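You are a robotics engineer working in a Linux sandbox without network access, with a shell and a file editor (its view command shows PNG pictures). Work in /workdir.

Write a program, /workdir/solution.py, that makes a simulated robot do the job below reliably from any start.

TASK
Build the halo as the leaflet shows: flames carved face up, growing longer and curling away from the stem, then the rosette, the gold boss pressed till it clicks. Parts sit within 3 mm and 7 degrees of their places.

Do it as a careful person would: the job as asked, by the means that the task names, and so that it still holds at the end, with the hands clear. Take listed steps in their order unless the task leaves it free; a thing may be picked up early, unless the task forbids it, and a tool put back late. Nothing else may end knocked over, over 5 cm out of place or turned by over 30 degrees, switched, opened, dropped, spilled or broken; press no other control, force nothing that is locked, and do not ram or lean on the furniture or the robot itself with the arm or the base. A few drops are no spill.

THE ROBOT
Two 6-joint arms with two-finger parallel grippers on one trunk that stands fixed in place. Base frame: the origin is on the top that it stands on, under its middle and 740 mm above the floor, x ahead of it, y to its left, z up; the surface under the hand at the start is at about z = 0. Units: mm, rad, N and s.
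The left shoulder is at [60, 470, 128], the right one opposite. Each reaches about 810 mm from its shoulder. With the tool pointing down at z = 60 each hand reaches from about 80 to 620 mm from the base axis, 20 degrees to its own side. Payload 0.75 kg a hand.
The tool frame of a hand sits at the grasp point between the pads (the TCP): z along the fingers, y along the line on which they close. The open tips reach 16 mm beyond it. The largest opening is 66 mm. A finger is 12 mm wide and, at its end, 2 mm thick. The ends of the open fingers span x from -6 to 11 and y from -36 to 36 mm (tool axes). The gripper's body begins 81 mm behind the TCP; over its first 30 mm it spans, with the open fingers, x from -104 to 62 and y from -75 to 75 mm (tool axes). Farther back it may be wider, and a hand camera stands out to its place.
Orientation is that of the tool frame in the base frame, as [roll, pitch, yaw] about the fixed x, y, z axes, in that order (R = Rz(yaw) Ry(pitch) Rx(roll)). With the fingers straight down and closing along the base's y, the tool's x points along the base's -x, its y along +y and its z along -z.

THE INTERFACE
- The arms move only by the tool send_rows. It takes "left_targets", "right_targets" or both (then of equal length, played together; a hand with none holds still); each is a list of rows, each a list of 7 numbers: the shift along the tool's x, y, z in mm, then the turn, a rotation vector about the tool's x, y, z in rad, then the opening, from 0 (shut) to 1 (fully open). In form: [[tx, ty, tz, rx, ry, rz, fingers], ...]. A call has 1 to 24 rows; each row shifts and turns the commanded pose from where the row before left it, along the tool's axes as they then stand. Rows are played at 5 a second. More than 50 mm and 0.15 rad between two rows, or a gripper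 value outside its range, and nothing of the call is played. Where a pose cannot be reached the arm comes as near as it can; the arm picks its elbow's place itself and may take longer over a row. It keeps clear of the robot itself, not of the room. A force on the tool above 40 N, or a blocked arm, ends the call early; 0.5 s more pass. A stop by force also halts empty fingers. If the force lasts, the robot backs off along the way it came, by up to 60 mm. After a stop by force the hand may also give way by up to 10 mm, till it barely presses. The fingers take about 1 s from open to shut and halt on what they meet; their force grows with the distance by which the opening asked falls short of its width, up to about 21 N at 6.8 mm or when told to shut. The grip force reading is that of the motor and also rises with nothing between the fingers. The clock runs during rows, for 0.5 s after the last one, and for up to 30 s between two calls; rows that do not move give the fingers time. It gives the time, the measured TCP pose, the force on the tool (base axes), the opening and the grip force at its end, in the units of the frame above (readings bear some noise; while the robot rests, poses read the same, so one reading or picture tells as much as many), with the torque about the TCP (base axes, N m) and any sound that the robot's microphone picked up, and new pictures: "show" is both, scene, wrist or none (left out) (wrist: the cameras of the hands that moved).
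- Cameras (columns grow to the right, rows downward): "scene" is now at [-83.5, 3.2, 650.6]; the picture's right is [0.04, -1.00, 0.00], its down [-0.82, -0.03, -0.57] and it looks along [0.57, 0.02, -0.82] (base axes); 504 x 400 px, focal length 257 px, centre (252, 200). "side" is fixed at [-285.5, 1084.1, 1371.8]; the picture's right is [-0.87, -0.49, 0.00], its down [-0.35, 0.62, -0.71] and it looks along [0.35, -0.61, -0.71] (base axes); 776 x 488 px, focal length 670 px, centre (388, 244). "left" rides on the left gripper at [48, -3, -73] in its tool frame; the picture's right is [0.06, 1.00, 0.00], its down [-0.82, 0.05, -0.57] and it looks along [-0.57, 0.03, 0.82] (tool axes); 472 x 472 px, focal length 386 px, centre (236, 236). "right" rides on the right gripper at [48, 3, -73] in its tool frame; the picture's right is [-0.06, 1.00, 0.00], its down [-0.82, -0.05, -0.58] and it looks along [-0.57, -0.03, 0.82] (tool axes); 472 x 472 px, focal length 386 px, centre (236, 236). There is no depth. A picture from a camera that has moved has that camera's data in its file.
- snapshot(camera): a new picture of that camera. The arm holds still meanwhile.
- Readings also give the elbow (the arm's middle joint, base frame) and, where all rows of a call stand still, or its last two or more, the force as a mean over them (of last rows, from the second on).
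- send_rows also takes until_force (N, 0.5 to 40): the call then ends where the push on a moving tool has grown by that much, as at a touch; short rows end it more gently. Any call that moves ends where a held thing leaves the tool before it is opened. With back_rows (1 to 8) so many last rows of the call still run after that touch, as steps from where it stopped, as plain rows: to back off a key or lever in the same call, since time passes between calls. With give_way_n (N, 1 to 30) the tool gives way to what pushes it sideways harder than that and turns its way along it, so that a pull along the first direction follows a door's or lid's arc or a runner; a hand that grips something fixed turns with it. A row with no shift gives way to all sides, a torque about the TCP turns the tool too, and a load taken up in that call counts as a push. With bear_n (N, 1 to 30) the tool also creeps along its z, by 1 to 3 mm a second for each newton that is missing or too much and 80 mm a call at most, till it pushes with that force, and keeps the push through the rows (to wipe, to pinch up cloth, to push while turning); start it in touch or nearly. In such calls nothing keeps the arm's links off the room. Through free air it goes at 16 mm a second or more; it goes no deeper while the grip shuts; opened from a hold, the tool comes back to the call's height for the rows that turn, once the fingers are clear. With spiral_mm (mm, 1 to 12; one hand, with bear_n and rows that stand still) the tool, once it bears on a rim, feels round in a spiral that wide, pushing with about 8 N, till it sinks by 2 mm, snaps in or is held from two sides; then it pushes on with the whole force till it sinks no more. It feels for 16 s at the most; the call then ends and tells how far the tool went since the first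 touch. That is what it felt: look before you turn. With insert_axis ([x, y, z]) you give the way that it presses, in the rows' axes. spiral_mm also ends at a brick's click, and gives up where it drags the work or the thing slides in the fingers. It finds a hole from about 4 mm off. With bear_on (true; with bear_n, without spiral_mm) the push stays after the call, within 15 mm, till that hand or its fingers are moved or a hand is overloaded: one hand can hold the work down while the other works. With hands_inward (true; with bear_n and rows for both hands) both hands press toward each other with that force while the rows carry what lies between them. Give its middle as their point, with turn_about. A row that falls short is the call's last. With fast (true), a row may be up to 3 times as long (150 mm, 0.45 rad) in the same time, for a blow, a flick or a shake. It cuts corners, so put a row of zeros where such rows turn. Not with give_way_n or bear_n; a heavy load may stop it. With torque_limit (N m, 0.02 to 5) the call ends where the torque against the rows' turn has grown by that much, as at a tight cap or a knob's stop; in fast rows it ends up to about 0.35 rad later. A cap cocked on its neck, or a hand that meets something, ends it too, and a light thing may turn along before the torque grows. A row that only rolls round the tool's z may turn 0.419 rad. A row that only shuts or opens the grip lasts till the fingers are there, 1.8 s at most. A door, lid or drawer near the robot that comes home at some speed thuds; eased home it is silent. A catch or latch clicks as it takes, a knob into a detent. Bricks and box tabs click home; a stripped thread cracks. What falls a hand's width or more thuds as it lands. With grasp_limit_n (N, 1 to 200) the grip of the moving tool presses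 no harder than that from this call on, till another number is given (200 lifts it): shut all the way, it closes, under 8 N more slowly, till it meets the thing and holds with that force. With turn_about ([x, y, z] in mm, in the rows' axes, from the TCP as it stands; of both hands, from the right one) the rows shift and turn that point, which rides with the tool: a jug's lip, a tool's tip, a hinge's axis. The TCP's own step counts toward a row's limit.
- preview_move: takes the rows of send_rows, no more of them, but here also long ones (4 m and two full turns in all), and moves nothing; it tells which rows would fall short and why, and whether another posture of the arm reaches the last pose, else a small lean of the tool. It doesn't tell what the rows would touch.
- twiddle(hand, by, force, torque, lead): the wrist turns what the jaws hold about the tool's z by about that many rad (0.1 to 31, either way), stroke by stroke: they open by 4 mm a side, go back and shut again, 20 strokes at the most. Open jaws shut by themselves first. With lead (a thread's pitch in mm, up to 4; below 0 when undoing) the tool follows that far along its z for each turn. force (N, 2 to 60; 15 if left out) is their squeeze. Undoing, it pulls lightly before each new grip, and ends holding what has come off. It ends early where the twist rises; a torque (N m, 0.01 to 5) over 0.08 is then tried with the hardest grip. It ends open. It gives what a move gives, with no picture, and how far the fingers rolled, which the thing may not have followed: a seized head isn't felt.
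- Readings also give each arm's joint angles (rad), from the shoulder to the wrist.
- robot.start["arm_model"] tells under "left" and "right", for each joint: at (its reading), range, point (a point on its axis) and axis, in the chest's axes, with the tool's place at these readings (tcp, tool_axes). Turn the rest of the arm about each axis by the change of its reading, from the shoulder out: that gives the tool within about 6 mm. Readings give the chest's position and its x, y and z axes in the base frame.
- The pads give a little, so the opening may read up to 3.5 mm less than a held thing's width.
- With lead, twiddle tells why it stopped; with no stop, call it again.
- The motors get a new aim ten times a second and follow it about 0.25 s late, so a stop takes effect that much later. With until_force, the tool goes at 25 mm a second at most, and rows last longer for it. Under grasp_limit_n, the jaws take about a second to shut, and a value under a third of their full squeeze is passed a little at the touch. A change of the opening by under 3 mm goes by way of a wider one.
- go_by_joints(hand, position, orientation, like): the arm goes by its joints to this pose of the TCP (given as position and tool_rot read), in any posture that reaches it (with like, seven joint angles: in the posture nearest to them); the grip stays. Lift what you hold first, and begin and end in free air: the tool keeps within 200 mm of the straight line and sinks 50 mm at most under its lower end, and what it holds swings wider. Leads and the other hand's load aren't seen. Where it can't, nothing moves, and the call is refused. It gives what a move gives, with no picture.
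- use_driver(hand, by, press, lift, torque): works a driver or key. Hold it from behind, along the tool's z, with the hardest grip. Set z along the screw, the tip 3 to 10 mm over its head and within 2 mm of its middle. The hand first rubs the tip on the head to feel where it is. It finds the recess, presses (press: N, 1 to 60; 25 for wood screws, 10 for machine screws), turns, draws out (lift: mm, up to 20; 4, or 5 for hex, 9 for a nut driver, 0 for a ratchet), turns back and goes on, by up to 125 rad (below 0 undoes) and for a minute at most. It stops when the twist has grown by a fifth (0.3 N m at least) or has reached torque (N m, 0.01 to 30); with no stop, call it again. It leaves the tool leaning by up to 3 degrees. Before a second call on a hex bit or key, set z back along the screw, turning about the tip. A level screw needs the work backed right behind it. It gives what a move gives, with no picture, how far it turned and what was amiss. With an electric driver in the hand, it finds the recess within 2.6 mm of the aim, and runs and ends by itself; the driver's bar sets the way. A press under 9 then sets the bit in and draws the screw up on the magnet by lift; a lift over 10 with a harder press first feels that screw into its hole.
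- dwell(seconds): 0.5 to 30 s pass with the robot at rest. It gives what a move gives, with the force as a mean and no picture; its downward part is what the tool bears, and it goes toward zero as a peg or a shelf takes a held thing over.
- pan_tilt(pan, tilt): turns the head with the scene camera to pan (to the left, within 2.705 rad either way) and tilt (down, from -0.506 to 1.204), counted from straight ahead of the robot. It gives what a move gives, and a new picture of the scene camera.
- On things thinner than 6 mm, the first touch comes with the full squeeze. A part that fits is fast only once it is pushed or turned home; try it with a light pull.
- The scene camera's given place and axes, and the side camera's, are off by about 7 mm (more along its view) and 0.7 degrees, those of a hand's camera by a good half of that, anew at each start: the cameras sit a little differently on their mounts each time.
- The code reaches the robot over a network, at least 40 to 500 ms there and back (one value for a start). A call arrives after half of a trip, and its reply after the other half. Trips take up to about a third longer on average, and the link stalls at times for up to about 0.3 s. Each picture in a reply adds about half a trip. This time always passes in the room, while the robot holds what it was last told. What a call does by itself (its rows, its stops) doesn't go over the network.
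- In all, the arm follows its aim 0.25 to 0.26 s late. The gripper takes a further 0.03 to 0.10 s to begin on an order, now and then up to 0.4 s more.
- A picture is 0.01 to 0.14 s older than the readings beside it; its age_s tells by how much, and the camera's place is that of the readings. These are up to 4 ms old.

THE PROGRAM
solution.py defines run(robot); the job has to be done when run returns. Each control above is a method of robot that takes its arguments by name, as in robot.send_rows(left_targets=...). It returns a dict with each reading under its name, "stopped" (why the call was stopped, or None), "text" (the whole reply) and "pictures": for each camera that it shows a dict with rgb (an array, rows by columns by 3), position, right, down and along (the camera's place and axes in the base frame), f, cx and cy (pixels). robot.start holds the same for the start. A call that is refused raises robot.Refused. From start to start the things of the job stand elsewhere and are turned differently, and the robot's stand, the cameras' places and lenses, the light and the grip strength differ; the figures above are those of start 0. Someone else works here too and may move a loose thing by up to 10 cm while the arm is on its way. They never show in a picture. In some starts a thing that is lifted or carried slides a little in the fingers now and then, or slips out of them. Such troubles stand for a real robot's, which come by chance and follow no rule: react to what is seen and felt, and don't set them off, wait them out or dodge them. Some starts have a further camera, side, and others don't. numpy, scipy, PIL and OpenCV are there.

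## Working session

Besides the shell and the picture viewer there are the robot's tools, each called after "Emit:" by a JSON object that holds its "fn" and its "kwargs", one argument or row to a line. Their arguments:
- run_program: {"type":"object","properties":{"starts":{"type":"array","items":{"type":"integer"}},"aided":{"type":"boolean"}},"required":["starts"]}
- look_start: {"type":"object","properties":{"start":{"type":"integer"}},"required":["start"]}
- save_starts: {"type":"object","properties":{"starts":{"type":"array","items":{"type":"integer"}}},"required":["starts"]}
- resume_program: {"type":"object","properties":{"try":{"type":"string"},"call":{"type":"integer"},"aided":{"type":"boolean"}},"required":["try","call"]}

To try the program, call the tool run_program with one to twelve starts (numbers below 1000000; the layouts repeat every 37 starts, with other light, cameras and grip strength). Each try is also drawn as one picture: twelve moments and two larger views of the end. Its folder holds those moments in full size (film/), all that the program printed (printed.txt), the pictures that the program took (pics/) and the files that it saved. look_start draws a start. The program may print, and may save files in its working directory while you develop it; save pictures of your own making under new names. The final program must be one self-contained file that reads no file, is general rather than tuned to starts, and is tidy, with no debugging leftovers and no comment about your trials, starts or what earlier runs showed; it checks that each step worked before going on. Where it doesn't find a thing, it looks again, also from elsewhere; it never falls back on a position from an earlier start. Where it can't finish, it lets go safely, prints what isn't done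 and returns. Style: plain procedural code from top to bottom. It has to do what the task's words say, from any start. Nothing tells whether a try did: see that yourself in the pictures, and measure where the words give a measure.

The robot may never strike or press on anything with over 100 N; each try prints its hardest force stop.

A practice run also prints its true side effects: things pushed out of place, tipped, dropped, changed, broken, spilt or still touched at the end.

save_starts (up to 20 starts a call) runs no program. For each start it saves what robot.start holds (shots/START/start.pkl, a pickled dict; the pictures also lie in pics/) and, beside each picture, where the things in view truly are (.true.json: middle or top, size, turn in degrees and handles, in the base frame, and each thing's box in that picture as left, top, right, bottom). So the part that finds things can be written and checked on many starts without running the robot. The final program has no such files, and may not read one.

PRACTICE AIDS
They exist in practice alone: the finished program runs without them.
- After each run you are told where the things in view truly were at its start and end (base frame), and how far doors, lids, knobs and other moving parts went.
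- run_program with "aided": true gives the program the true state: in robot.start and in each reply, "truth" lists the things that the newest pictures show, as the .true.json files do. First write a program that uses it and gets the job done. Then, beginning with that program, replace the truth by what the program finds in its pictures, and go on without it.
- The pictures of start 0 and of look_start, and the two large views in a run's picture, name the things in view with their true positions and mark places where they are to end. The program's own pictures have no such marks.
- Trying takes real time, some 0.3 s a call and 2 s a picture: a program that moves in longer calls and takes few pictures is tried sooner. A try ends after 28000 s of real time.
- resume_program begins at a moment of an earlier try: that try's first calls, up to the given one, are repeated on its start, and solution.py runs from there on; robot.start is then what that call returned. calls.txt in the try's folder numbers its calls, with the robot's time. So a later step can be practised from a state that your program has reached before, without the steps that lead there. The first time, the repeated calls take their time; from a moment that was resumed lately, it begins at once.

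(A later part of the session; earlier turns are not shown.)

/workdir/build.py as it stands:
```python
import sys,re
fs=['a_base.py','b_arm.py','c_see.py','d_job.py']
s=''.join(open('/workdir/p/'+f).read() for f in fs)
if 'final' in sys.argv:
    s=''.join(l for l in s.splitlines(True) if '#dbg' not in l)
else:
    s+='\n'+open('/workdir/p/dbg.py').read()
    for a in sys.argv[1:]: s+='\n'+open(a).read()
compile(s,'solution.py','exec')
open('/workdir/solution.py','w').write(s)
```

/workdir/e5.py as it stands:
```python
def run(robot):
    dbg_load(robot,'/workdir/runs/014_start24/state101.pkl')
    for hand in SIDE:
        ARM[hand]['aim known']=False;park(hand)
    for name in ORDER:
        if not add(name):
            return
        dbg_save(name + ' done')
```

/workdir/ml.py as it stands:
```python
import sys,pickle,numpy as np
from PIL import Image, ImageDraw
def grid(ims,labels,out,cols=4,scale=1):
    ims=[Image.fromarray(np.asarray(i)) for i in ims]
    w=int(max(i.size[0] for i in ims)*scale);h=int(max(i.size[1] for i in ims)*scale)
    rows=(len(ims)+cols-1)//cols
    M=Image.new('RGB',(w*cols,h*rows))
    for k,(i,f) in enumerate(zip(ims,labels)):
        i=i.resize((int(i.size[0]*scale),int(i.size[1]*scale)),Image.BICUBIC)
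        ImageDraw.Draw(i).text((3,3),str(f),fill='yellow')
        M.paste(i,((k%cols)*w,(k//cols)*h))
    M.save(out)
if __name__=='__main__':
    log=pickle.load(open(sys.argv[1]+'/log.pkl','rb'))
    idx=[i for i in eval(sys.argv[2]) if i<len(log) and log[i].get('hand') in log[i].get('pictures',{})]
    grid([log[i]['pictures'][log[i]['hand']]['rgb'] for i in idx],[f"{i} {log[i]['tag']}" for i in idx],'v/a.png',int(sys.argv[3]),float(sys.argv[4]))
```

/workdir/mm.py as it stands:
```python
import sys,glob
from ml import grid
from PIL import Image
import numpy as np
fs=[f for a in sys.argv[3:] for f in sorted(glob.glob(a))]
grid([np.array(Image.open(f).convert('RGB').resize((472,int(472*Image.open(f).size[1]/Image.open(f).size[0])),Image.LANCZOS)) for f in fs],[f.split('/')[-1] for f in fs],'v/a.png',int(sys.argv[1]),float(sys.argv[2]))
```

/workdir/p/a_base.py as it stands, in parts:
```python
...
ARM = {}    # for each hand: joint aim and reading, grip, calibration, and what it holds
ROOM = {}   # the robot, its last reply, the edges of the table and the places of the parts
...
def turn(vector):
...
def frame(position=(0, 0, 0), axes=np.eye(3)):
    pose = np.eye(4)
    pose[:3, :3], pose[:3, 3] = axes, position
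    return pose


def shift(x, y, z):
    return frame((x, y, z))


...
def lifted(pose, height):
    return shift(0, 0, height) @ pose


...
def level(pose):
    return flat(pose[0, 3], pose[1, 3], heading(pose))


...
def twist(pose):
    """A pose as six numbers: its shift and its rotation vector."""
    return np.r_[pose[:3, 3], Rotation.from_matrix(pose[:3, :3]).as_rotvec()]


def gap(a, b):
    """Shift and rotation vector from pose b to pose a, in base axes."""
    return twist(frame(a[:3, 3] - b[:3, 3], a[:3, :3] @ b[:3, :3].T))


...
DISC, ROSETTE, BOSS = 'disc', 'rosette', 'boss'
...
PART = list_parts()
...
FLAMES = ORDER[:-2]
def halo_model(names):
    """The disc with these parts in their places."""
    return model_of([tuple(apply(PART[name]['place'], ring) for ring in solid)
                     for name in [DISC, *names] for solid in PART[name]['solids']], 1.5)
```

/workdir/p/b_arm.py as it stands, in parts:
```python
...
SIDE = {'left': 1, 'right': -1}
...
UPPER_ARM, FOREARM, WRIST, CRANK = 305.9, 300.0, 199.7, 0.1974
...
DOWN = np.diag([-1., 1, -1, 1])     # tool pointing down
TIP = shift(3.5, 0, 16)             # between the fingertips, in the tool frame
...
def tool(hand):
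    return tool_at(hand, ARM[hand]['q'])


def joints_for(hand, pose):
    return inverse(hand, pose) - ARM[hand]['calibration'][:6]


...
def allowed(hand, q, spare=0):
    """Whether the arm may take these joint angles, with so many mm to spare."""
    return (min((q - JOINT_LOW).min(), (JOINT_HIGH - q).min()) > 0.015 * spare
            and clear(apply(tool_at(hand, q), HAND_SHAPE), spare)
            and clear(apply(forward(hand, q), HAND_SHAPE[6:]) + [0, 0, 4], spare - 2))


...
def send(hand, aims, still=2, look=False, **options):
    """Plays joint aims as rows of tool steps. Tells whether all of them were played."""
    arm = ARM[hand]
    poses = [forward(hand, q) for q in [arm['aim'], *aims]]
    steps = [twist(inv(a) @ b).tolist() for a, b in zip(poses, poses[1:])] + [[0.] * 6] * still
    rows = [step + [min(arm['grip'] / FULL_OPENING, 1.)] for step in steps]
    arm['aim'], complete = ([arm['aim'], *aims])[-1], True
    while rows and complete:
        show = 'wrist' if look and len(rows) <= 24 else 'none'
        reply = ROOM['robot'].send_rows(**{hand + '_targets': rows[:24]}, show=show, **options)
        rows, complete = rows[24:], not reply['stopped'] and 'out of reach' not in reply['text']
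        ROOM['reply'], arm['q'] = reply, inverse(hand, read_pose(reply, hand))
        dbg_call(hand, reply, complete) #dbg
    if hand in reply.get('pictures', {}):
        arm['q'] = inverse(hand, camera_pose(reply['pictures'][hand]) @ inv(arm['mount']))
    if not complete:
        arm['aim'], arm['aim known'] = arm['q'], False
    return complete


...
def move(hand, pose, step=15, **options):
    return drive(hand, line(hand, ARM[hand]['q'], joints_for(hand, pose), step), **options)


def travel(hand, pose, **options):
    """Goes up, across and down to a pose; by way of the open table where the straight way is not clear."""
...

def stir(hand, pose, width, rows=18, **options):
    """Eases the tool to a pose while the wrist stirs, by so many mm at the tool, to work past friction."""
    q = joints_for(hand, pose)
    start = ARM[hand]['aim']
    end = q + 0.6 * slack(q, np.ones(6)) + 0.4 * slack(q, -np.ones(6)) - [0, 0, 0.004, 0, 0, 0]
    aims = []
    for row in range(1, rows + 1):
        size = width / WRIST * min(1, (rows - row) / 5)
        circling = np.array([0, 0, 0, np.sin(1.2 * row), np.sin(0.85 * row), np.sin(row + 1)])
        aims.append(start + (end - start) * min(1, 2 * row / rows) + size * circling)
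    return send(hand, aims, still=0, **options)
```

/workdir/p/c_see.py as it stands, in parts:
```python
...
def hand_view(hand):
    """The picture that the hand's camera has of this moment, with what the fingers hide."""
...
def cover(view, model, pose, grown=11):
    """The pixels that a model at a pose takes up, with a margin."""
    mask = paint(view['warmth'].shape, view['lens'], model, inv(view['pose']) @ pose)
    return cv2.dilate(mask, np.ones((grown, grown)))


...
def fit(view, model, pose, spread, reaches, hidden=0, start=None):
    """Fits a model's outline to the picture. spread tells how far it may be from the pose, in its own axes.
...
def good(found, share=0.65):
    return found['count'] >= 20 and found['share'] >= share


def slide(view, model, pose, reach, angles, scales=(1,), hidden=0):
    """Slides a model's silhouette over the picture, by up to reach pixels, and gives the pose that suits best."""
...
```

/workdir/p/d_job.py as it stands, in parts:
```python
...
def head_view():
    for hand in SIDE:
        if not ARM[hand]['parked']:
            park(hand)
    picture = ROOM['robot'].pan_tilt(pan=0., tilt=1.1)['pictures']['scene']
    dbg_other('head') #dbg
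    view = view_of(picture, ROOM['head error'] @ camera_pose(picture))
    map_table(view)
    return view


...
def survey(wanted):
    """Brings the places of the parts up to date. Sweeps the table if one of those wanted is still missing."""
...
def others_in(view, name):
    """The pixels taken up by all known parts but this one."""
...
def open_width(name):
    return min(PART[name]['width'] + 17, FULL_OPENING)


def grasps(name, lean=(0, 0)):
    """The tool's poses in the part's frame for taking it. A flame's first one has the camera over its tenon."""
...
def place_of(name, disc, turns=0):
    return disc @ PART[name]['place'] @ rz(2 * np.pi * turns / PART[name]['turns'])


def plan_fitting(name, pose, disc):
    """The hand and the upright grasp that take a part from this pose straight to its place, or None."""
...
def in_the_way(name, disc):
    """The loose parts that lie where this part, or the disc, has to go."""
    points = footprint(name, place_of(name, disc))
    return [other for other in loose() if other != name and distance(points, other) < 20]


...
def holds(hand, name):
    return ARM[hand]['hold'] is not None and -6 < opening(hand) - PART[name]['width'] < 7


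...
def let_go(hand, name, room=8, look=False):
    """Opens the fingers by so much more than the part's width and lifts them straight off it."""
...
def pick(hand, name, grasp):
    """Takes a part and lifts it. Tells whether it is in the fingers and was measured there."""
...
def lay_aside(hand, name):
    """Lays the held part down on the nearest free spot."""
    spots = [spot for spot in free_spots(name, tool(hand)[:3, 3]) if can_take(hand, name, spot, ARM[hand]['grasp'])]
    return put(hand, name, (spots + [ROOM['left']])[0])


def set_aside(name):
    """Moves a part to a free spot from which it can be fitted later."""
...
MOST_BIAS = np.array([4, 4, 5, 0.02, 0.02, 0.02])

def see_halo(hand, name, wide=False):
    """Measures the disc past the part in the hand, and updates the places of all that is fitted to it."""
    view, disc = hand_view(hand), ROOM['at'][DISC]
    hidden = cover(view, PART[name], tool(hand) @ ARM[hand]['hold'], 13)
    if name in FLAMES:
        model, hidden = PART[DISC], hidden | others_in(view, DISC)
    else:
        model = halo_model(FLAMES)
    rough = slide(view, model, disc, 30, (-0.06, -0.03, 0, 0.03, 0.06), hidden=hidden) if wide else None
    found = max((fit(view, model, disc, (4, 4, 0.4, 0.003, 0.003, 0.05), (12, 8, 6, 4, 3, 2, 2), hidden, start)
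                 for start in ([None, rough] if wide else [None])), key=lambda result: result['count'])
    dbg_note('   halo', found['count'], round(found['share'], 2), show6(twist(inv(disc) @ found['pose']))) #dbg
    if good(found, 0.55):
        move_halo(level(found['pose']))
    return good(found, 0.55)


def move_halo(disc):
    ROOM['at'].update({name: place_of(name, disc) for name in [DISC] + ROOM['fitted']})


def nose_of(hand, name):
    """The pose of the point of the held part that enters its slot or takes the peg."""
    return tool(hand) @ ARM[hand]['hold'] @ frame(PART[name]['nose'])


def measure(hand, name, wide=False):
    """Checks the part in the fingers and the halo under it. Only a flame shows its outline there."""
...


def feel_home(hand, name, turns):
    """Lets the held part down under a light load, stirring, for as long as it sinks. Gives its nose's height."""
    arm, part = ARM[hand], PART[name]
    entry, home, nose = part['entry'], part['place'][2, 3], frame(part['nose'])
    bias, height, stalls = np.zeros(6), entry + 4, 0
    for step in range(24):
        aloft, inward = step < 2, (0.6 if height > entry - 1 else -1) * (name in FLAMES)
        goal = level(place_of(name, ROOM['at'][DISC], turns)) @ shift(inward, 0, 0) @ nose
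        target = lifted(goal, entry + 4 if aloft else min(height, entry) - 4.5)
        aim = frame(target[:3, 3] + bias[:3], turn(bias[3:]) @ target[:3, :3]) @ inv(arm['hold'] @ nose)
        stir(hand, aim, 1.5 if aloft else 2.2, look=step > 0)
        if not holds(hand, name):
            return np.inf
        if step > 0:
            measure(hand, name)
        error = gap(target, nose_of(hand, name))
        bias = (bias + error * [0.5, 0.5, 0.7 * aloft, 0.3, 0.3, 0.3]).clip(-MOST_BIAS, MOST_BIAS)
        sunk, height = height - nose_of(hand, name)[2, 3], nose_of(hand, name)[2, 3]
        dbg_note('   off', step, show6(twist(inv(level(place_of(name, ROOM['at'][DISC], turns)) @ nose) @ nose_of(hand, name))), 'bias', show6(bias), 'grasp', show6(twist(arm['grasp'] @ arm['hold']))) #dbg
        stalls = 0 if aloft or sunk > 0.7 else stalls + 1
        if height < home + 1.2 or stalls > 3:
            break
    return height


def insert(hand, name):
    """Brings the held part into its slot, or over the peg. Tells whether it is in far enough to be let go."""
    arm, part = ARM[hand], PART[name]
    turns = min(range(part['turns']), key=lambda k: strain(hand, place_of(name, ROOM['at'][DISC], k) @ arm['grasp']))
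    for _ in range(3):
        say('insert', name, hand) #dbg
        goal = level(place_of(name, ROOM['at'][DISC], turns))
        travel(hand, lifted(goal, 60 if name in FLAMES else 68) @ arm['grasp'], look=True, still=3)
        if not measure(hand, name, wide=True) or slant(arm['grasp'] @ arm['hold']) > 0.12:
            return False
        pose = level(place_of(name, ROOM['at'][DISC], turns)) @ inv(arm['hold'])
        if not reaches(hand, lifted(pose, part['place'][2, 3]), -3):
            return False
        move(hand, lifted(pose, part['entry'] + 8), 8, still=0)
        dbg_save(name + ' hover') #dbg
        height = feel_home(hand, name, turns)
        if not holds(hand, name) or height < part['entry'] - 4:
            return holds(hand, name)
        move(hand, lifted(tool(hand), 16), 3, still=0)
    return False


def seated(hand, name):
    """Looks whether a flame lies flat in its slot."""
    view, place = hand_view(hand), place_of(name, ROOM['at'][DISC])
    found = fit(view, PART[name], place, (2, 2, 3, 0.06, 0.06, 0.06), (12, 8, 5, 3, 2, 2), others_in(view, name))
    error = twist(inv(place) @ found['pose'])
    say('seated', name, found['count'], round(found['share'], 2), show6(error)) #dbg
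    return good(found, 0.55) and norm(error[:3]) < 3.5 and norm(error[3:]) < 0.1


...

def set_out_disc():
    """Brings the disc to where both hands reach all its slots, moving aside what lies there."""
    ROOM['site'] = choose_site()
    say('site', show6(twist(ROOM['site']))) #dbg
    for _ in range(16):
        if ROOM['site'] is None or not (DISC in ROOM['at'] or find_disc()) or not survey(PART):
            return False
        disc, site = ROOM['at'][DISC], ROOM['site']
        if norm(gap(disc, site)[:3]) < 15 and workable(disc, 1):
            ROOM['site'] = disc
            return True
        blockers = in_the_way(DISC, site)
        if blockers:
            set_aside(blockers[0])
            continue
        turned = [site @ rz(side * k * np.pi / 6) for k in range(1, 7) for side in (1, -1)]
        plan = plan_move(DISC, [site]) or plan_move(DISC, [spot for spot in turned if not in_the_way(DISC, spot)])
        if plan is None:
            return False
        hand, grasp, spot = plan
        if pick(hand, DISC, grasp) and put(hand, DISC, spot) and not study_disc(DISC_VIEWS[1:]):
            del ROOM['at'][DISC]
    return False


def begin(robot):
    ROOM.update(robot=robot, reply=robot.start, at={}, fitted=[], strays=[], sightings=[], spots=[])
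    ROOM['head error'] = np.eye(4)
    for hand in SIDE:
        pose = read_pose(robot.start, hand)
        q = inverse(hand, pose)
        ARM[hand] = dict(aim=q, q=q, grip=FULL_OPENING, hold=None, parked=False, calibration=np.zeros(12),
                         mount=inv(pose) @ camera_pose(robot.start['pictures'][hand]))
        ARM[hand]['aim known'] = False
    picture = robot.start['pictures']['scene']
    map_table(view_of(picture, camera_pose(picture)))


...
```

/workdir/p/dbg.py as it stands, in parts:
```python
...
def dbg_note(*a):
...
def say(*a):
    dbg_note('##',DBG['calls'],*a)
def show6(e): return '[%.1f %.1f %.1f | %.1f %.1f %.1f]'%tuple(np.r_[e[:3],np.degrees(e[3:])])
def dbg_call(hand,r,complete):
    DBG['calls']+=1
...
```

```bash
cd /workdir && grep -v "miss" runs/019_start24/log.txt | cut -c1-125 | awk '/## 121 insert/,/## 134 seated/; /## 158 insert/,/## 172 seated/; /## 198 insert/,/## 210 seated/' | sed 's/vs grasp.*//'; python3 mm.py 4 0.85 runs/019_start24/v12[4-7].jpg runs/019_start24/v20[2-4].jpg runs/019_start24/v210.jpg
```

```text
## 121 insert crown flame right
122 r t592 [271.4  24.2  60.6] F [-5.4, -14.9, -2.5] op 38.2 P   
   hold 150 0.99 [0.1 -0.0 -0.2 | 0.0 0.1 0.0] 
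   halo 102 0.95 [-0.0 -2.3 0.5 | -0.0 -0.1 1.3]
123 r t594 [271.9  26.6  25.7] F [1.4, 2.7, 4.7] op 38.2    
## 123 saved crown flame hover
124 r t599 [271.6  26.4  21.2] F [0.5, 0.2, 0.1] op 38.2    
   off 0 [0.2 -0.3 19.2 | -0.0 -0.1 -0.2] bias [0.1 0.2 0.5 | -0.0 0.0 0.1] grasp [-0.2 -1.1 0.7 | -0.0 0.5 -0.5]
125 r t603 [271.9  25.9  22.2] F [-3.1, -7.8, -2.2] op 38.2 P   
   hold 170 1.0 [-0.0 -0.0 0.1 | -0.2 0.2 0.1] 
   halo 110 1.0 [0.1 -0.1 0.7 | -0.1 -0.1 -0.0]
   off 1 [-0.0 -0.6 20.8 | -0.3 0.2 0.0] bias [0.3 0.6 -0.0 | 0.1 0.0 0.0] grasp [-0.2 -1.1 0.8 | -0.2 0.7 -0.5]
126 r t608 [270.9  28.9  16.9] F [0.0, -0.3, 2.7] op 38.2 P   
   hold 142 0.99 [0.5 -0.1 0.4 | -0.3 2.1 0.3] 
   halo 96 1.0 [0.0 -0.2 0.6 | -0.0 -0.1 -0.0]
   off 2 [0.8 2.3 15.8 | 0.2 1.7 0.7] bias [0.5 -0.4 -0.0 | 0.2 -0.5 -0.1] grasp [0.3 -1.2 1.2 | -0.5 2.8 -0.1]
127 r t612 [271.5  24.6   9.1] F [0.4, 1.3, -1.8] op 38.3 P   
   hold 119 0.99 [-0.2 -0.4 2.9 | 0.3 8.5 1.4] 
   halo 96 1.0 [-0.6 -3.0 0.6 | -0.1 -0.1 0.8]
   off 3 [0.6 0.0 11.0 | 0.1 8.3 0.2] bias [0.5 0.7 -0.0 | 1.0 -1.1 -0.5] grasp [0.2 -1.6 4.1 | -0.1 11.3 1.2]
128 r t616 [271.4  24.4   3. ] F [1.4, 6.8, -2.7] op 38.3 P   
   hold 118 1.0 [-1.0 -0.1 0.8 | 0.7 1.2 0.5] 
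   halo 75 0.96 [-1.1 -0.0 0.5 | -0.1 0.0 -0.1]
   off 4 [0.0 0.1 3.2 | 1.1 -0.1 0.0] bias [0.5 0.7 -0.0 | 0.7 -1.1 -0.4] grasp [-0.6 -1.8 5.1 | 0.6 12.5 1.6]
129 r t621 [271.2  25.8   3. ] F [0.9, 5.6, 3.7] op 38.3 P   
   hold 106 0.9 [0.1 0.0 -0.1 | 0.2 -0.1 -0.0] 
   halo 73 0.97 [0.2 1.8 0.6 | -0.1 0.0 -0.2]
   off 5 [0.5 0.1 2.6 | 0.9 -1.7 -0.2] bias [-0.0 -0.3 -0.0 | 0.3 -0.8 -0.3] grasp [-0.5 -1.8 5.0 | 0.7 12.4 1.6]
130 r t625 [269.7  24.6   2.7] F [-3.0, -8.5, 3.6] op 38.3 P   
   hold 113 0.96 [-0.0 -0.0 -0.0 | -0.0 -0.0 0.0] 
   halo 73 0.96 [-1.8 0.1 0.6 | -0.1 0.0 -0.4]
   off 6 [0.3 0.0 2.7 | 0.3 -1.0 0.0] bias [0.1 -0.1 -0.0 | 0.1 -0.5 -0.2] grasp [-0.6 -1.8 5.0 | 0.7 12.4 1.6]
131 r t630 [269.7  24.3   2.7] F [-3.1, -8.1, 2.3] op 38.3 P   
   hold 116 0.99 [0.0 -0.0 0.1 | 0.1 0.1 0.0] 
   halo 74 0.99 [-0.1 0.5 0.6 | -0.1 0.0 -0.7]
   off 7 [0.3 -0.0 2.8 | 0.3 -0.5 0.2] bias [-0.5 -0.2 -0.0 | -0.0 -0.4 -0.0] grasp [-0.5 -1.8 5.0 | 0.8 12.5 1.6]
132 r t634 [269.4  24.7   2.7] F [-1.1, -2.2, 3.1] op 38.3 P   
   hold 115 0.98 [-0.1 0.0 -0.0 | -0.1 -0.1 -0.0] 
   halo 75 0.99 [-0.1 0.8 0.7 | -0.1 0.0 -0.3]
   off 8 [0.2 0.0 2.8 | 0.2 -0.8 -0.1] bias [-0.9 -0.6 -0.0 | -0.2 -0.2 0.1] grasp [-0.6 -1.8 5.0 | 0.7 12.4 1.6]
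133 r t636 [269.3  24.5   2.7] F [-2.6, -6.7, 2.4] op 44.1    
134 r t639 [267.8  22.9  44.2] F [0.1, 0.7, -6.3] op 44.1 P   
## 134 seated crown flame 167 1.0 [0.4 -0.1 -0.6 | -0.3 0.6 -0.2]
## 158 insert right long flame right
159 r t725 [268.8 -26.6  60.6] F [-4.1, -10.4, -2.2] op 38.0 P   
   hold 176 1.0 [-0.1 -0.1 0.6 | 0.3 0.8 0.2] 
   halo 65 0.98 [0.8 -1.7 0.1 | -0.0 -0.0 -0.2]
160 r t727 [273.  -26.2  24. ] F [0.7, 2.3, 4.1] op 38.0    
## 160 saved right long flame hover
161 r t732 [273.5 -26.6  22. ] F [-0.2, -0.5, 1.6] op 38.0    
   off 0 [-0.2 0.5 20.8 | 0.2 -0.1 -0.1] bias [0.3 -0.3 -0.6 | -0.0 0.1 0.0] grasp [-3.1 0.2 1.7 | 0.3 1.1 -5.3]
162 r t736 [274.4 -26.1  21.7] F [-0.2, -2.2, 0.1] op 38.0 P   
   hold 188 0.99 [0.0 0.0 -0.1 | 0.1 -0.0 -0.0] 
   halo 60 1.0 [0.4 0.2 0.3 | -0.1 -0.0 -0.0]
   off 1 [0.5 1.0 20.9 | 0.5 -0.2 -0.2] bias [0.1 -1.0 -1.2 | -0.2 0.1 0.1] grasp [-3.0 0.2 1.6 | 0.4 1.0 -5.3]
163 r t740 [275.2 -23.4  17. ] F [2.0, 2.5, 3.1] op 38.0 P   
   hold 175 0.98 [-0.1 -0.0 0.4 | -0.1 1.5 0.1] 
   halo 43 1.0 [0.1 -0.4 0.3 | -0.0 -0.0 0.0]
   off 2 [0.4 3.7 16.5 | 1.0 1.4 -0.1] bias [-0.5 -2.6 -1.2 | -0.6 -0.2 0.1] grasp [-3.1 0.2 2.0 | 0.4 2.5 -5.2]
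164 r t745 [275.  -26.3  13.8] F [2.1, 6.3, 2.2] op 38.0 P   
   hold 158 0.97 [-0.1 -0.3 1.9 | -1.5 5.5 0.3] 
   halo 47 1.0 [0.1 0.1 0.1 | -0.0 0.0 0.2]
   off 3 [0.8 0.1 14.9 | -1.2 5.0 0.1] bias [-0.7 -2.8 -1.2 | -0.7 -1.1 0.0] grasp [-3.2 -0.1 3.9 | -0.9 8.1 -4.9]
165 r t749 [272.8 -29.3   4.6] F [1.7, 5.4, -3.2] op 38.0 P   
   hold 128 0.99 [-0.5 -0.0 1.6 | -0.3 4.3 -0.2] 
   halo 43 0.81 [-1.7 -0.8 0.3 | -0.1 -0.0 -1.2]
   off 4 [-0.1 -0.2 5.7 | -1.0 3.2 0.6] bias [-0.2 -1.3 -1.2 | -0.7 -1.1 0.2] grasp [-3.4 -0.1 5.5 | -1.0 12.4 -5.2]
166 r t754 [274.9 -27.3   3.2] F [2.0, 3.4, 1.9] op 38.0 P   
   hold 127 1.0 [-0.1 -0.0 0.2 | -0.0 0.5 0.1] 
   halo 38 0.97 [1.6 0.8 0.3 | -0.1 0.0 0.7]
   off 5 [0.4 0.0 2.9 | 0.6 -0.9 -0.6] bias [-1.6 -2.1 -1.2 | -0.8 -0.8 0.2] grasp [-3.5 -0.1 5.7 | -1.0 12.9 -5.1]
167 r t758 [275.1 -26.5   3. ] F [0.5, -0.8, 5.0] op 38.0 P   
   hold 123 1.0 [0.0 0.0 0.0 | 0.0 0.1 0.0] 
   halo 37 0.97 [0.0 0.4 0.3 | -0.1 0.0 0.5]
   off 6 [0.4 0.1 2.7 | 0.7 -1.0 -0.5] bias [-2.3 -2.3 -1.2 | -0.9 -0.5 0.2] grasp [-3.5 -0.1 5.7 | -0.9 13.0 -5.1]
168 r t763 [274.2 -26.7   3.2] F [-0.8, -2.5, 4.9] op 38.0 P   
   hold 123 1.0 [0.0 0.0 0.0 | -0.0 0.0 0.0] 
   halo 38 0.95 [-1.2 -0.2 0.5 | -0.1 0.0 0.4]
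   off 7 [0.6 0.0 3.0 | 0.2 -1.0 -0.6] bias [-2.6 -2.0 -1.2 | -0.9 -0.2 0.3] grasp [-3.4 -0.1 5.7 | -0.9 13.0 -5.1]
169 r t767 [273.9 -26.1   3. ] F [1.2, 0.2, 3.6] op 38.0 P   
   hold 123 1.0 [-0.1 -0.0 0.0 | -0.1 -0.0 -0.0] 
   halo 39 0.98 [-0.0 0.2 0.2 | -0.1 0.0 0.4]
   off 8 [0.4 0.0 2.8 | 0.2 -0.5 -0.6] bias [-3.2 -2.1 -1.2 | -0.9 -0.0 0.3] grasp [-3.5 -0.1 5.8 | -1.0 13.0 -5.1]
170 r t772 [273.9 -25.2   3.1] F [2.1, 3.6, 5.8] op 38.0 P   
   hold 123 1.0 [0.1 0.0 0.0 | 0.0 0.1 -0.0] 
   halo 39 0.98 [-0.6 -0.0 0.4 | -0.1 -0.0 0.8]
   off 9 [0.4 0.1 3.0 | 0.4 -0.4 -0.7] bias [-3.8 -2.2 -1.2 | -1.0 0.1 0.3] grasp [-3.4 -0.1 5.8 | -1.0 13.1 -5.1]
171 r t774 [273.6 -24.4   3. ] F [2.1, 2.8, 4.7] op 43.2    
172 r t777 [272.7 -25.3  44.4] F [0.9, 1.4, -5.4] op 44.0 P   
## 172 seated right long flame 169 0.98 [-3.0 0.5 0.8 | -0.3 1.4 -1.1]
## 198 insert right medium flame left
199 l t872 [239.  -68.   61.1] F [-7.0, 22.2, -3.1] op 38.1 P   
   hold 146 0.99 [-0.0 -0.0 -0.1 | -0.1 0.1 -0.0] 
   halo 62 0.97 [3.9 -1.0 0.0 | -0.0 -0.0 -1.0]
200 l t874 [241.8 -69.4  24.7] F [1.1, -3.3, 3.3] op 38.1    
## 200 saved right medium flame hover
201 l t878 [241.2 -69.3  23.4] F [-2.5, 6.6, -1.2] op 38.1    
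   off 0 [-0.9 -0.7 21.4 | 0.1 0.0 0.1] bias [0.7 -0.4 -1.0 | -0.0 0.0 -0.0] grasp [1.3 0.2 0.7 | -0.2 0.6 -0.4]
202 l t882 [242.4 -70.8  23.7] F [-3.4, 8.0, -0.5] op 38.1 P   
   hold 137 0.99 [-0.0 0.0 0.0 | -0.0 0.0 -0.1] 
   halo 82 0.98 [0.1 0.3 0.2 | -0.1 -0.1 0.0]
   off 1 [1.4 -1.2 21.7 | -0.0 -0.4 -0.2] bias [1.0 0.1 -2.2 | 0.1 0.1 0.0] grasp [1.3 0.2 0.7 | -0.2 0.6 -0.5]
203 l t887 [242.4 -70.5  14.9] F [-1.9, 8.3, 0.0] op 38.1 P   
   hold 100 1.0 [-0.4 0.4 1.6 | 0.2 6.1 -1.6] 
   halo 59 0.98 [-0.1 -0.7 0.1 | -0.0 -0.0 -0.6]
   off 2 [-0.0 0.2 15.2 | 0.1 5.6 -1.1] bias [1.2 0.3 -2.2 | -1.1 -0.9 0.5] grasp [0.9 0.6 2.4 | 0.0 6.7 -2.1]
204 l t892 [243.5 -70.3   6.6] F [1.2, -3.6, -1.6] op 38.0 P   
   hold 84 0.98 [-0.9 0.0 0.9 | -0.6 0.8 -0.5] 
   halo 48 0.94 [-0.5 -0.2 0.1 | -0.0 -0.0 1.0]
   off 3 [-0.4 0.3 5.6 | -0.2 -0.6 -1.4] bias [1.2 -0.3 -2.2 | -1.0 -0.8 0.6] grasp [0.1 0.6 3.3 | -0.6 7.5 -2.5]
205 l t896 [244.5 -73.4   6.2] F [0.2, 0.3, 3.1] op 38.0 P   
   hold 85 0.98 [-1.0 -0.2 0.7 | -0.4 0.3 -0.3] 
   halo 15 0.3 [0.4 -1.3 0.0 | -0.0 -0.0 0.1]
   off 4 [1.5 -1.2 5.5 | -0.4 -2.1 -0.4] bias [0.9 1.1 -2.2 | -0.4 -0.6 0.8] grasp [-0.8 0.5 4.2 | -1.0 7.8 -2.9]
206 l t901 [244.4 -71.8   6.1] F [1.4, 2.3, 4.7] op 38.0 P   
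   hold 83 0.98 [-0.1 -0.0 0.2 | -0.1 0.2 -0.1] 
   halo 46 0.92 [-2.1 -2.3 -0.1 | 0.0 -0.0 2.1]
   off 5 [-1.4 0.1 5.5 | -0.3 -1.6 -1.8] bias [0.8 1.6 -2.2 | 0.0 -0.3 0.7] grasp [-0.9 0.5 4.4 | -1.2 8.0 -2.9]
207 l t905 [246.5 -71.9   6.1] F [-2.7, 10.9, 2.2] op 38.0 P   
   hold 83 0.98 [0.1 0.0 -0.2 | -0.7 -0.4 -0.2] 
   halo 43 0.88 [-0.8 -2.0 -0.1 | 0.0 -0.0 2.0]
   off 6 [-1.4 0.2 5.2 | -0.7 -1.5 -2.0] bias [0.0 1.8 -2.2 | 0.5 -0.2 0.7] grasp [-0.8 0.5 4.2 | -1.9 7.7 -3.1]
208 l t910 [246.6 -70.5   5.3] F [-4.0, 15.5, 1.6] op 38.0 P   
   hold 84 0.99 [-0.2 -0.1 0.1 | -0.2 -0.2 -0.1] 
   halo 42 0.88 [-1.7 0.2 -0.1 | 0.0 -0.0 2.1]
   off 7 [-1.7 0.2 4.9 | 0.2 -0.5 -1.8] bias [0.2 1.0 -2.2 | 0.6 -0.1 0.6] grasp [-1.0 0.5 4.3 | -2.1 7.5 -3.1]
209 l t912 [246.1 -70.8   5. ] F [-1.2, 3.6, 3.4] op 43.1    
210 l t914 [246.  -69.3  46.8] F [0.8, 0.4, -5.8] op 43.1 P   
## 210 seated right medium flame 143 0.99 [-2.8 1.1 3.9 | -0.8 2.0 -0.3]
```

View /workdir/v/a.png

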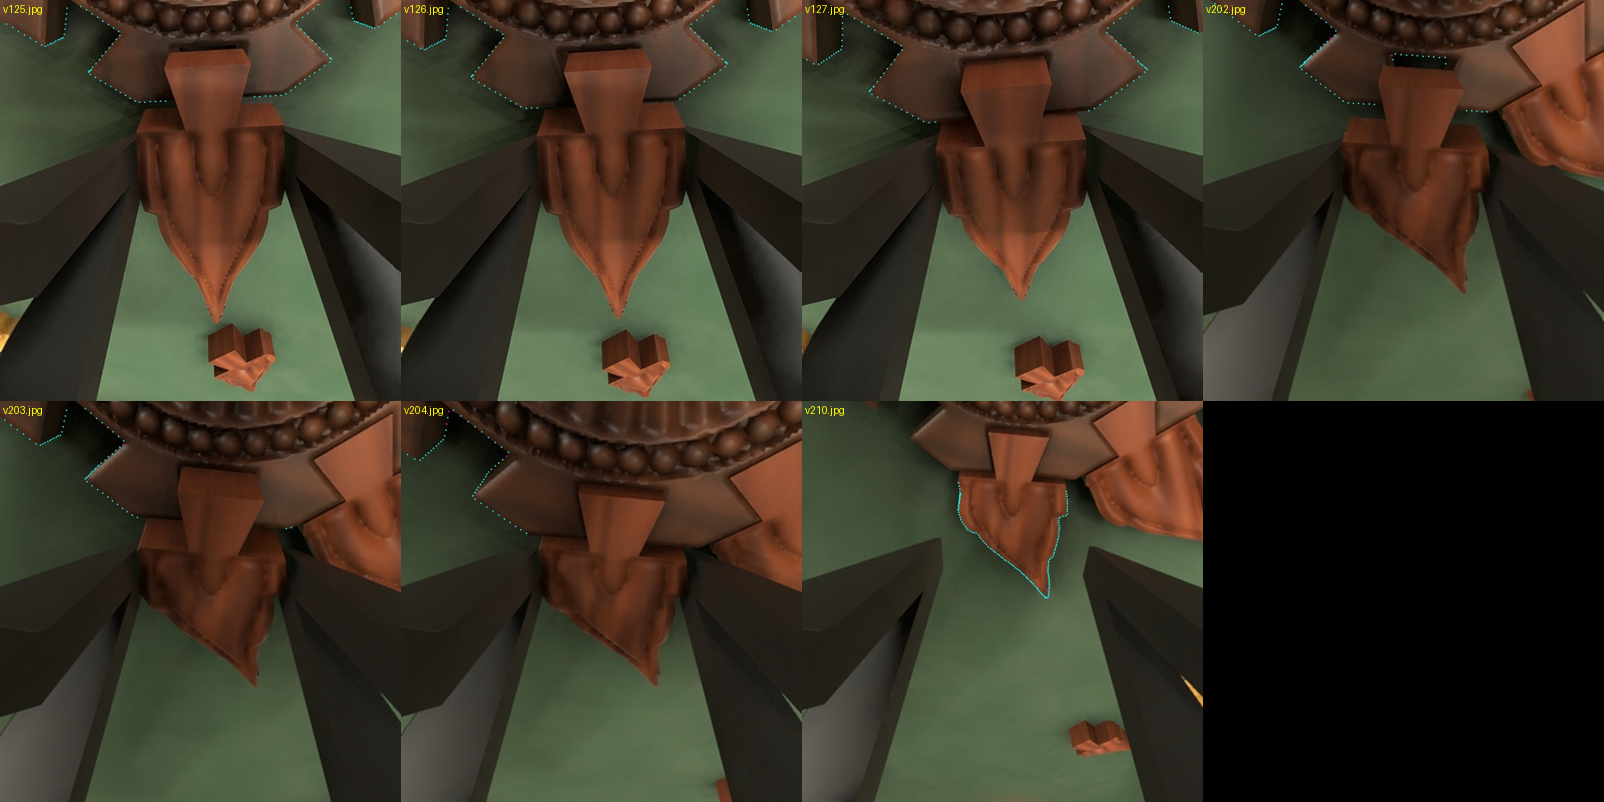

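```bash
cd /workdir && python3 - <<'EOF'
s=open('p/b_arm.py').read()
s=s.replace('''def stir(hand, pose, width, rows=18, **options):
    """Eases the tool to a pose while the wrist stirs, by so many mm at the tool, to work past friction."""''','''def stir(hand, pose, width, calm=0, **options):
    """Eases the tool to a pose while the wrist stirs by so many mm, after some calm rows, to work past friction."""''')
s=s.replace('''    aims = []
    for row in range(1, rows + 1):
        size = width / WRIST * min(1, (rows - row) / 5)
''','''    aims, rows = [], 15 + calm
    for row in range(1, rows + 1):
        size = width / WRIST * np.interp(row, (calm, calm + 3, rows - 4, rows), (0, 1, 1, 0))
''').replace("min(1, 2 * row / rows)","min(1, row / 8)")
s=s.replace("        dbg_call(hand, reply, complete) #dbg\n","        ROOM['heard'] += reply['text']\n        dbg_call(hand, reply, complete) #dbg\n")
open('p/b_arm.py','w').write(s)

s=open('p/d_job.py').read()
a=s.index('def see_halo(');b=s.index('def move_halo(')
s=s[:a]+'''def see_halo(hand, name, wide=False):
    """Measures the disc past the part that is being fitted, and updates the places of all that is on it."""
    view, disc, hold = hand_view(hand), ROOM['at'][DISC], ARM[hand]['hold']
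    hidden = cover(view, PART[name], place_of(name, disc) if hold is None else tool(hand) @ hold, 13)
    if name in FLAMES:
        model, hidden = PART[DISC], hidden | others_in(view, DISC)
    else:
        model = halo_model(FLAMES)
    rough = slide(view, model, disc, 30, (-0.06, -0.03, 0, 0.03, 0.06), hidden=hidden) if wide else None
    found = max((fit(view, model, disc, (4, 4, 0.4, 0.003, 0.003, 0.05), (12, 8, 6, 4, 3, 2, 2), hidden, start)
                 for start in ([None, rough] if wide else [None])), key=lambda result: result['count'])
    dbg_note('   halo', found['count'], round(found['share'], 2), show6(twist(inv(disc) @ found['pose'])), show6(twist(found['pose']))) #dbg
    if good(found, 0.55):
        move_halo(level(found['pose']))
    return good(found, 0.55)


'''+s[b:]
a=s.index('def feel_home(');b=s.index('def insert(')
s=s[:a]+'''def feel_home(hand, name, turns):
    """Lets the held part down under a light load, stirring, for as long as it sinks. Gives its nose's height."""
    arm, part = ARM[hand], PART[name]
    entry, home, nose = part['entry'], part['place'][2, 3], frame(part['nose'])
    bias, height, stalls = np.zeros(6), entry + 4, 0
    for step in range(24):
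        aloft, inside = step < 2, height < entry - 2.5
        goal = level(place_of(name, ROOM['at'][DISC], turns)) @ nose
        if name in FLAMES:
            goal = goal @ shift(0.4 if height > entry - 1 else -0.5, 0, 0)
        target = lifted(goal, entry + 3.5 if aloft else min(height, entry) - (4.5 if inside else 2.7))
        aim = frame(target[:3, 3] + bias[:3], turn(bias[3:]) @ target[:3, :3]) @ inv(arm['hold'] @ nose)
        if not allowed(hand, joints_for(hand, aim), -4):
            break
        stir(hand, aim, 1.6, calm=8 * (step == 2), look=step > 0)
        if not holds(hand, name):
            return np.inf
        if step > 0:
            measure(hand, name)
        error = gap(target, nose_of(hand, name))
        gains = [0.5, 0.5, 0.5, 0.3, 0.3, 0.3] if aloft else [0.3 * (not inside)] * 2 + [0] * 4
        bias = (bias + error * gains).clip(-MOST_BIAS, MOST_BIAS)
        sunk, height = height - nose_of(hand, name)[2, 3], nose_of(hand, name)[2, 3]
        dbg_note('   off', step, show6(twist(inv(level(place_of(name, ROOM['at'][DISC], turns)) @ nose) @ nose_of(hand, name))), 'bias', show6(bias), 'grasp', show6(twist(arm['grasp'] @ arm['hold']))) #dbg
        stalls = 0 if aloft or sunk > 0.7 else stalls + 1
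        if height < home + 1.5 or stalls > (1 if inside else 3):
            break
    return height


'''+s[b:]
a=s.index('def seated(');b=s.index('def set_out_disc(')
s=s[:a]+'''def straighten(hand):
    """Uses the flame just fitted as a handle to slide the halo back onto its site."""
    error = gap(ROOM['site'], ROOM['at'][DISC])
    if 4 < norm(error[:2]) + 150 * abs(error[5]) < 30:
        change = ROOM['site'] @ inv(ROOM['at'][DISC])
        if allowed(hand, joints_for(hand, change @ tool(hand)), -2):
            say('straighten', show6(error)) #dbg
            stir(hand, change @ tool(hand), 0.5)
            move_halo(ROOM['site'])


def seating(hand, name):
    """How high a flame stands in its slot, as the hand's camera sees it; None if it is not seen there."""
    see_halo(hand, name, wide=True)
    view, place = hand_view(hand), place_of(name, ROOM['at'][DISC])
    found = fit(view, PART[name], place, (2, 2, 4, 0.06, 0.08, 0.06), (16, 12, 8, 5, 3, 2, 2), others_in(view, name))
    error = twist(inv(place) @ found['pose'])
    say('seated', name, found['count'], round(found['share'], 2), show6(error)) #dbg
    return error[2] if good(found, 0.55) and norm(error[:2]) < 4 and abs(error[5]) < 0.1 else None


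def press(hand, name, pose, depth):
    """Presses with shut fingers from a pose of the tool, aiming this much lower, and comes up again."""
    ARM[hand]['grip'] = 0
    travel(hand, lifted(pose, 30), look=True, still=5)
    before = ROOM['at'][DISC]
    see_halo(hand, name)
    pose = ROOM['at'][DISC] @ inv(before) @ pose
    move(hand, lifted(pose, 8), 8, still=0)
    move(hand, lifted(pose, -depth), 2, still=4)
    say('pressed', name, show6(gap(tool(hand), pose))) #dbg
    move(hand, lifted(pose, 25), 4, still=0)


def seat_flame(hand, name):
    """Lets go of a flame in its slot and presses its tenon flush if it stands proud. Tells whether it is home."""
    let_go(hand, name, 3.5, look=True)
    for depth in (8, 14, 20, None):
        height = seating(hand, name)
        if height is None or height < 1.3 or depth is None:
            return height is not None and height < 2.5
        press(hand, name, place_of(name, ROOM['at'][DISC]) @ shift(-7, 0, 16) @ DOWN @ inv(TIP), depth)
        ARM[hand]['grip'] = open_width(name)
        move(hand, lifted(place_of(name, ROOM['at'][DISC]) @ grasps(name)[0], 45), look=True, still=5)


def add(name):
    """Fits one part to the halo, clearing its way and trying again where a step fails."""
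    for _ in range(10):
        if not survey([name]):
            return False
        blockers = in_the_way(name, ROOM['at'][DISC])
        plan = plan_fitting(name, ROOM['at'][name], ROOM['at'][DISC])
        if blockers or plan is None:
            set_aside((blockers + [name])[0])
            continue
        hand, grasp = plan
        if not pick(hand, name, grasp):
            continue
        if insert(hand, name):
            if name in FLAMES:
                if nose_of(hand, name)[2, 3] < 6:
                    straighten(hand)
                if not seat_flame(hand, name):
                    return False
            else:
                let_go(hand, name, 5, look=True)
                see_halo(hand, name)
            ROOM['fitted'].append(name)
            move_halo(ROOM['at'][DISC])
            return True
        if holds(hand, name):
            lay_aside(hand, name)
        ARM[hand]['hold'] = None
    return False


'''+s[b:]
s=s.replace("sightings=[], spots=[])","sightings=[], spots=[], heard='')")
open('p/d_job.py','w').write(s)
EOF
sed -i "s/    for hand in SIDE:\n        ARM/XX/" e5.py && python3 - <<'EOF'
s=open('/workdir/e5.py').read().replace("    for hand in SIDE:","    ROOM['heard']=''\n    for hand in SIDE:");open('/workdir/e5.py','w').write(s)
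EOF
python3 build.py e5.py
```

```text
(no output)
```

Emit:
{"fn": "resume_program", "kwargs": {
  "try": "014_start24",
  "call": 101,
  "aided": true
}}

```text
start 24: the program ran to its end; ended at 1560 s after 303 calls; force stops 0; side effects: none; picture: runs/020_start24/film.png
truly, at the start (base frame, mm): halo disc middle [230.0, -18.0, 19.0], turned -52.0 degrees; crown flame middle [264.0, -248.0, 8.0], turned -145.0 degrees; left long flame middle [179.0, 311.0, 8.0], turned -88.0 degrees; right long flame middle [434.0, -301.0, 8.0], turned -78.0 degrees; left medium flame middle [370.0, 272.0, 8.0], turned -138.0 degrees; right medium flame middle [183.0, 173.0, 8.0], turned -24.0 degrees; left short flame middle [338.0, -360.0, 8.0], turned 126.0 degrees; right short flame middle [278.0, 296.0, 8.0], turned -149.0 degrees; left tiny flame middle [401.0, 91.0, 8.0], turned 60.0 degrees; right tiny flame middle [453.0, -149.0, 8.0], turned 11.0 degrees; lotus rosette middle [432.0, -51.0, 7.0], turned 134.0 degrees; gold boss middle [302.0, 144.0, 9.0], turned -9.0 degrees; lantern roof middle [365.0, 545.0, 32.0], turned -90.0 degrees; bud finial middle [240.0, 450.0, 21.0], turned -90.0 degrees; battery candle middle [240.0, 650.0, 31.0], turned -90.0 degrees; lantern leaflet middle [618.0, 790.0, 133.0], turned -90.0 degrees
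truly, at the end (base frame, mm): halo disc middle [178.0, -5.0, 19.0], turned -71.0 degrees; crown flame middle [296.0, 35.0, 8.0], turned 19.0 degrees; left long flame middle [259.0, 76.0, 8.0], turned 55.0 degrees; right long flame middle [292.0, -20.0, 8.0], turned -17.0 degrees; left medium flame middle [204.0, 89.0, 8.0], turned 91.0 degrees; right medium flame middle [255.0, -64.0, 8.0], turned -53.0 degrees; left short flame middle [156.0, 68.0, 8.0], turned 127.0 degrees; right short flame middle [205.0, -77.0, 8.0], turned -89.0 degrees; left tiny flame middle [132.0, 27.0, 8.0], turned 162.0 degrees; right tiny flame middle [160.0, -58.0, 8.0], turned -126.0 degrees; lotus rosette middle [202.0, 3.0, 23.0], turned 160.0 degrees; gold boss middle [203.0, 3.0, 38.0], turned -41.0 degrees; halo leaflet middle [602.0, 73.0, 133.0], turned -90.0 degrees
```

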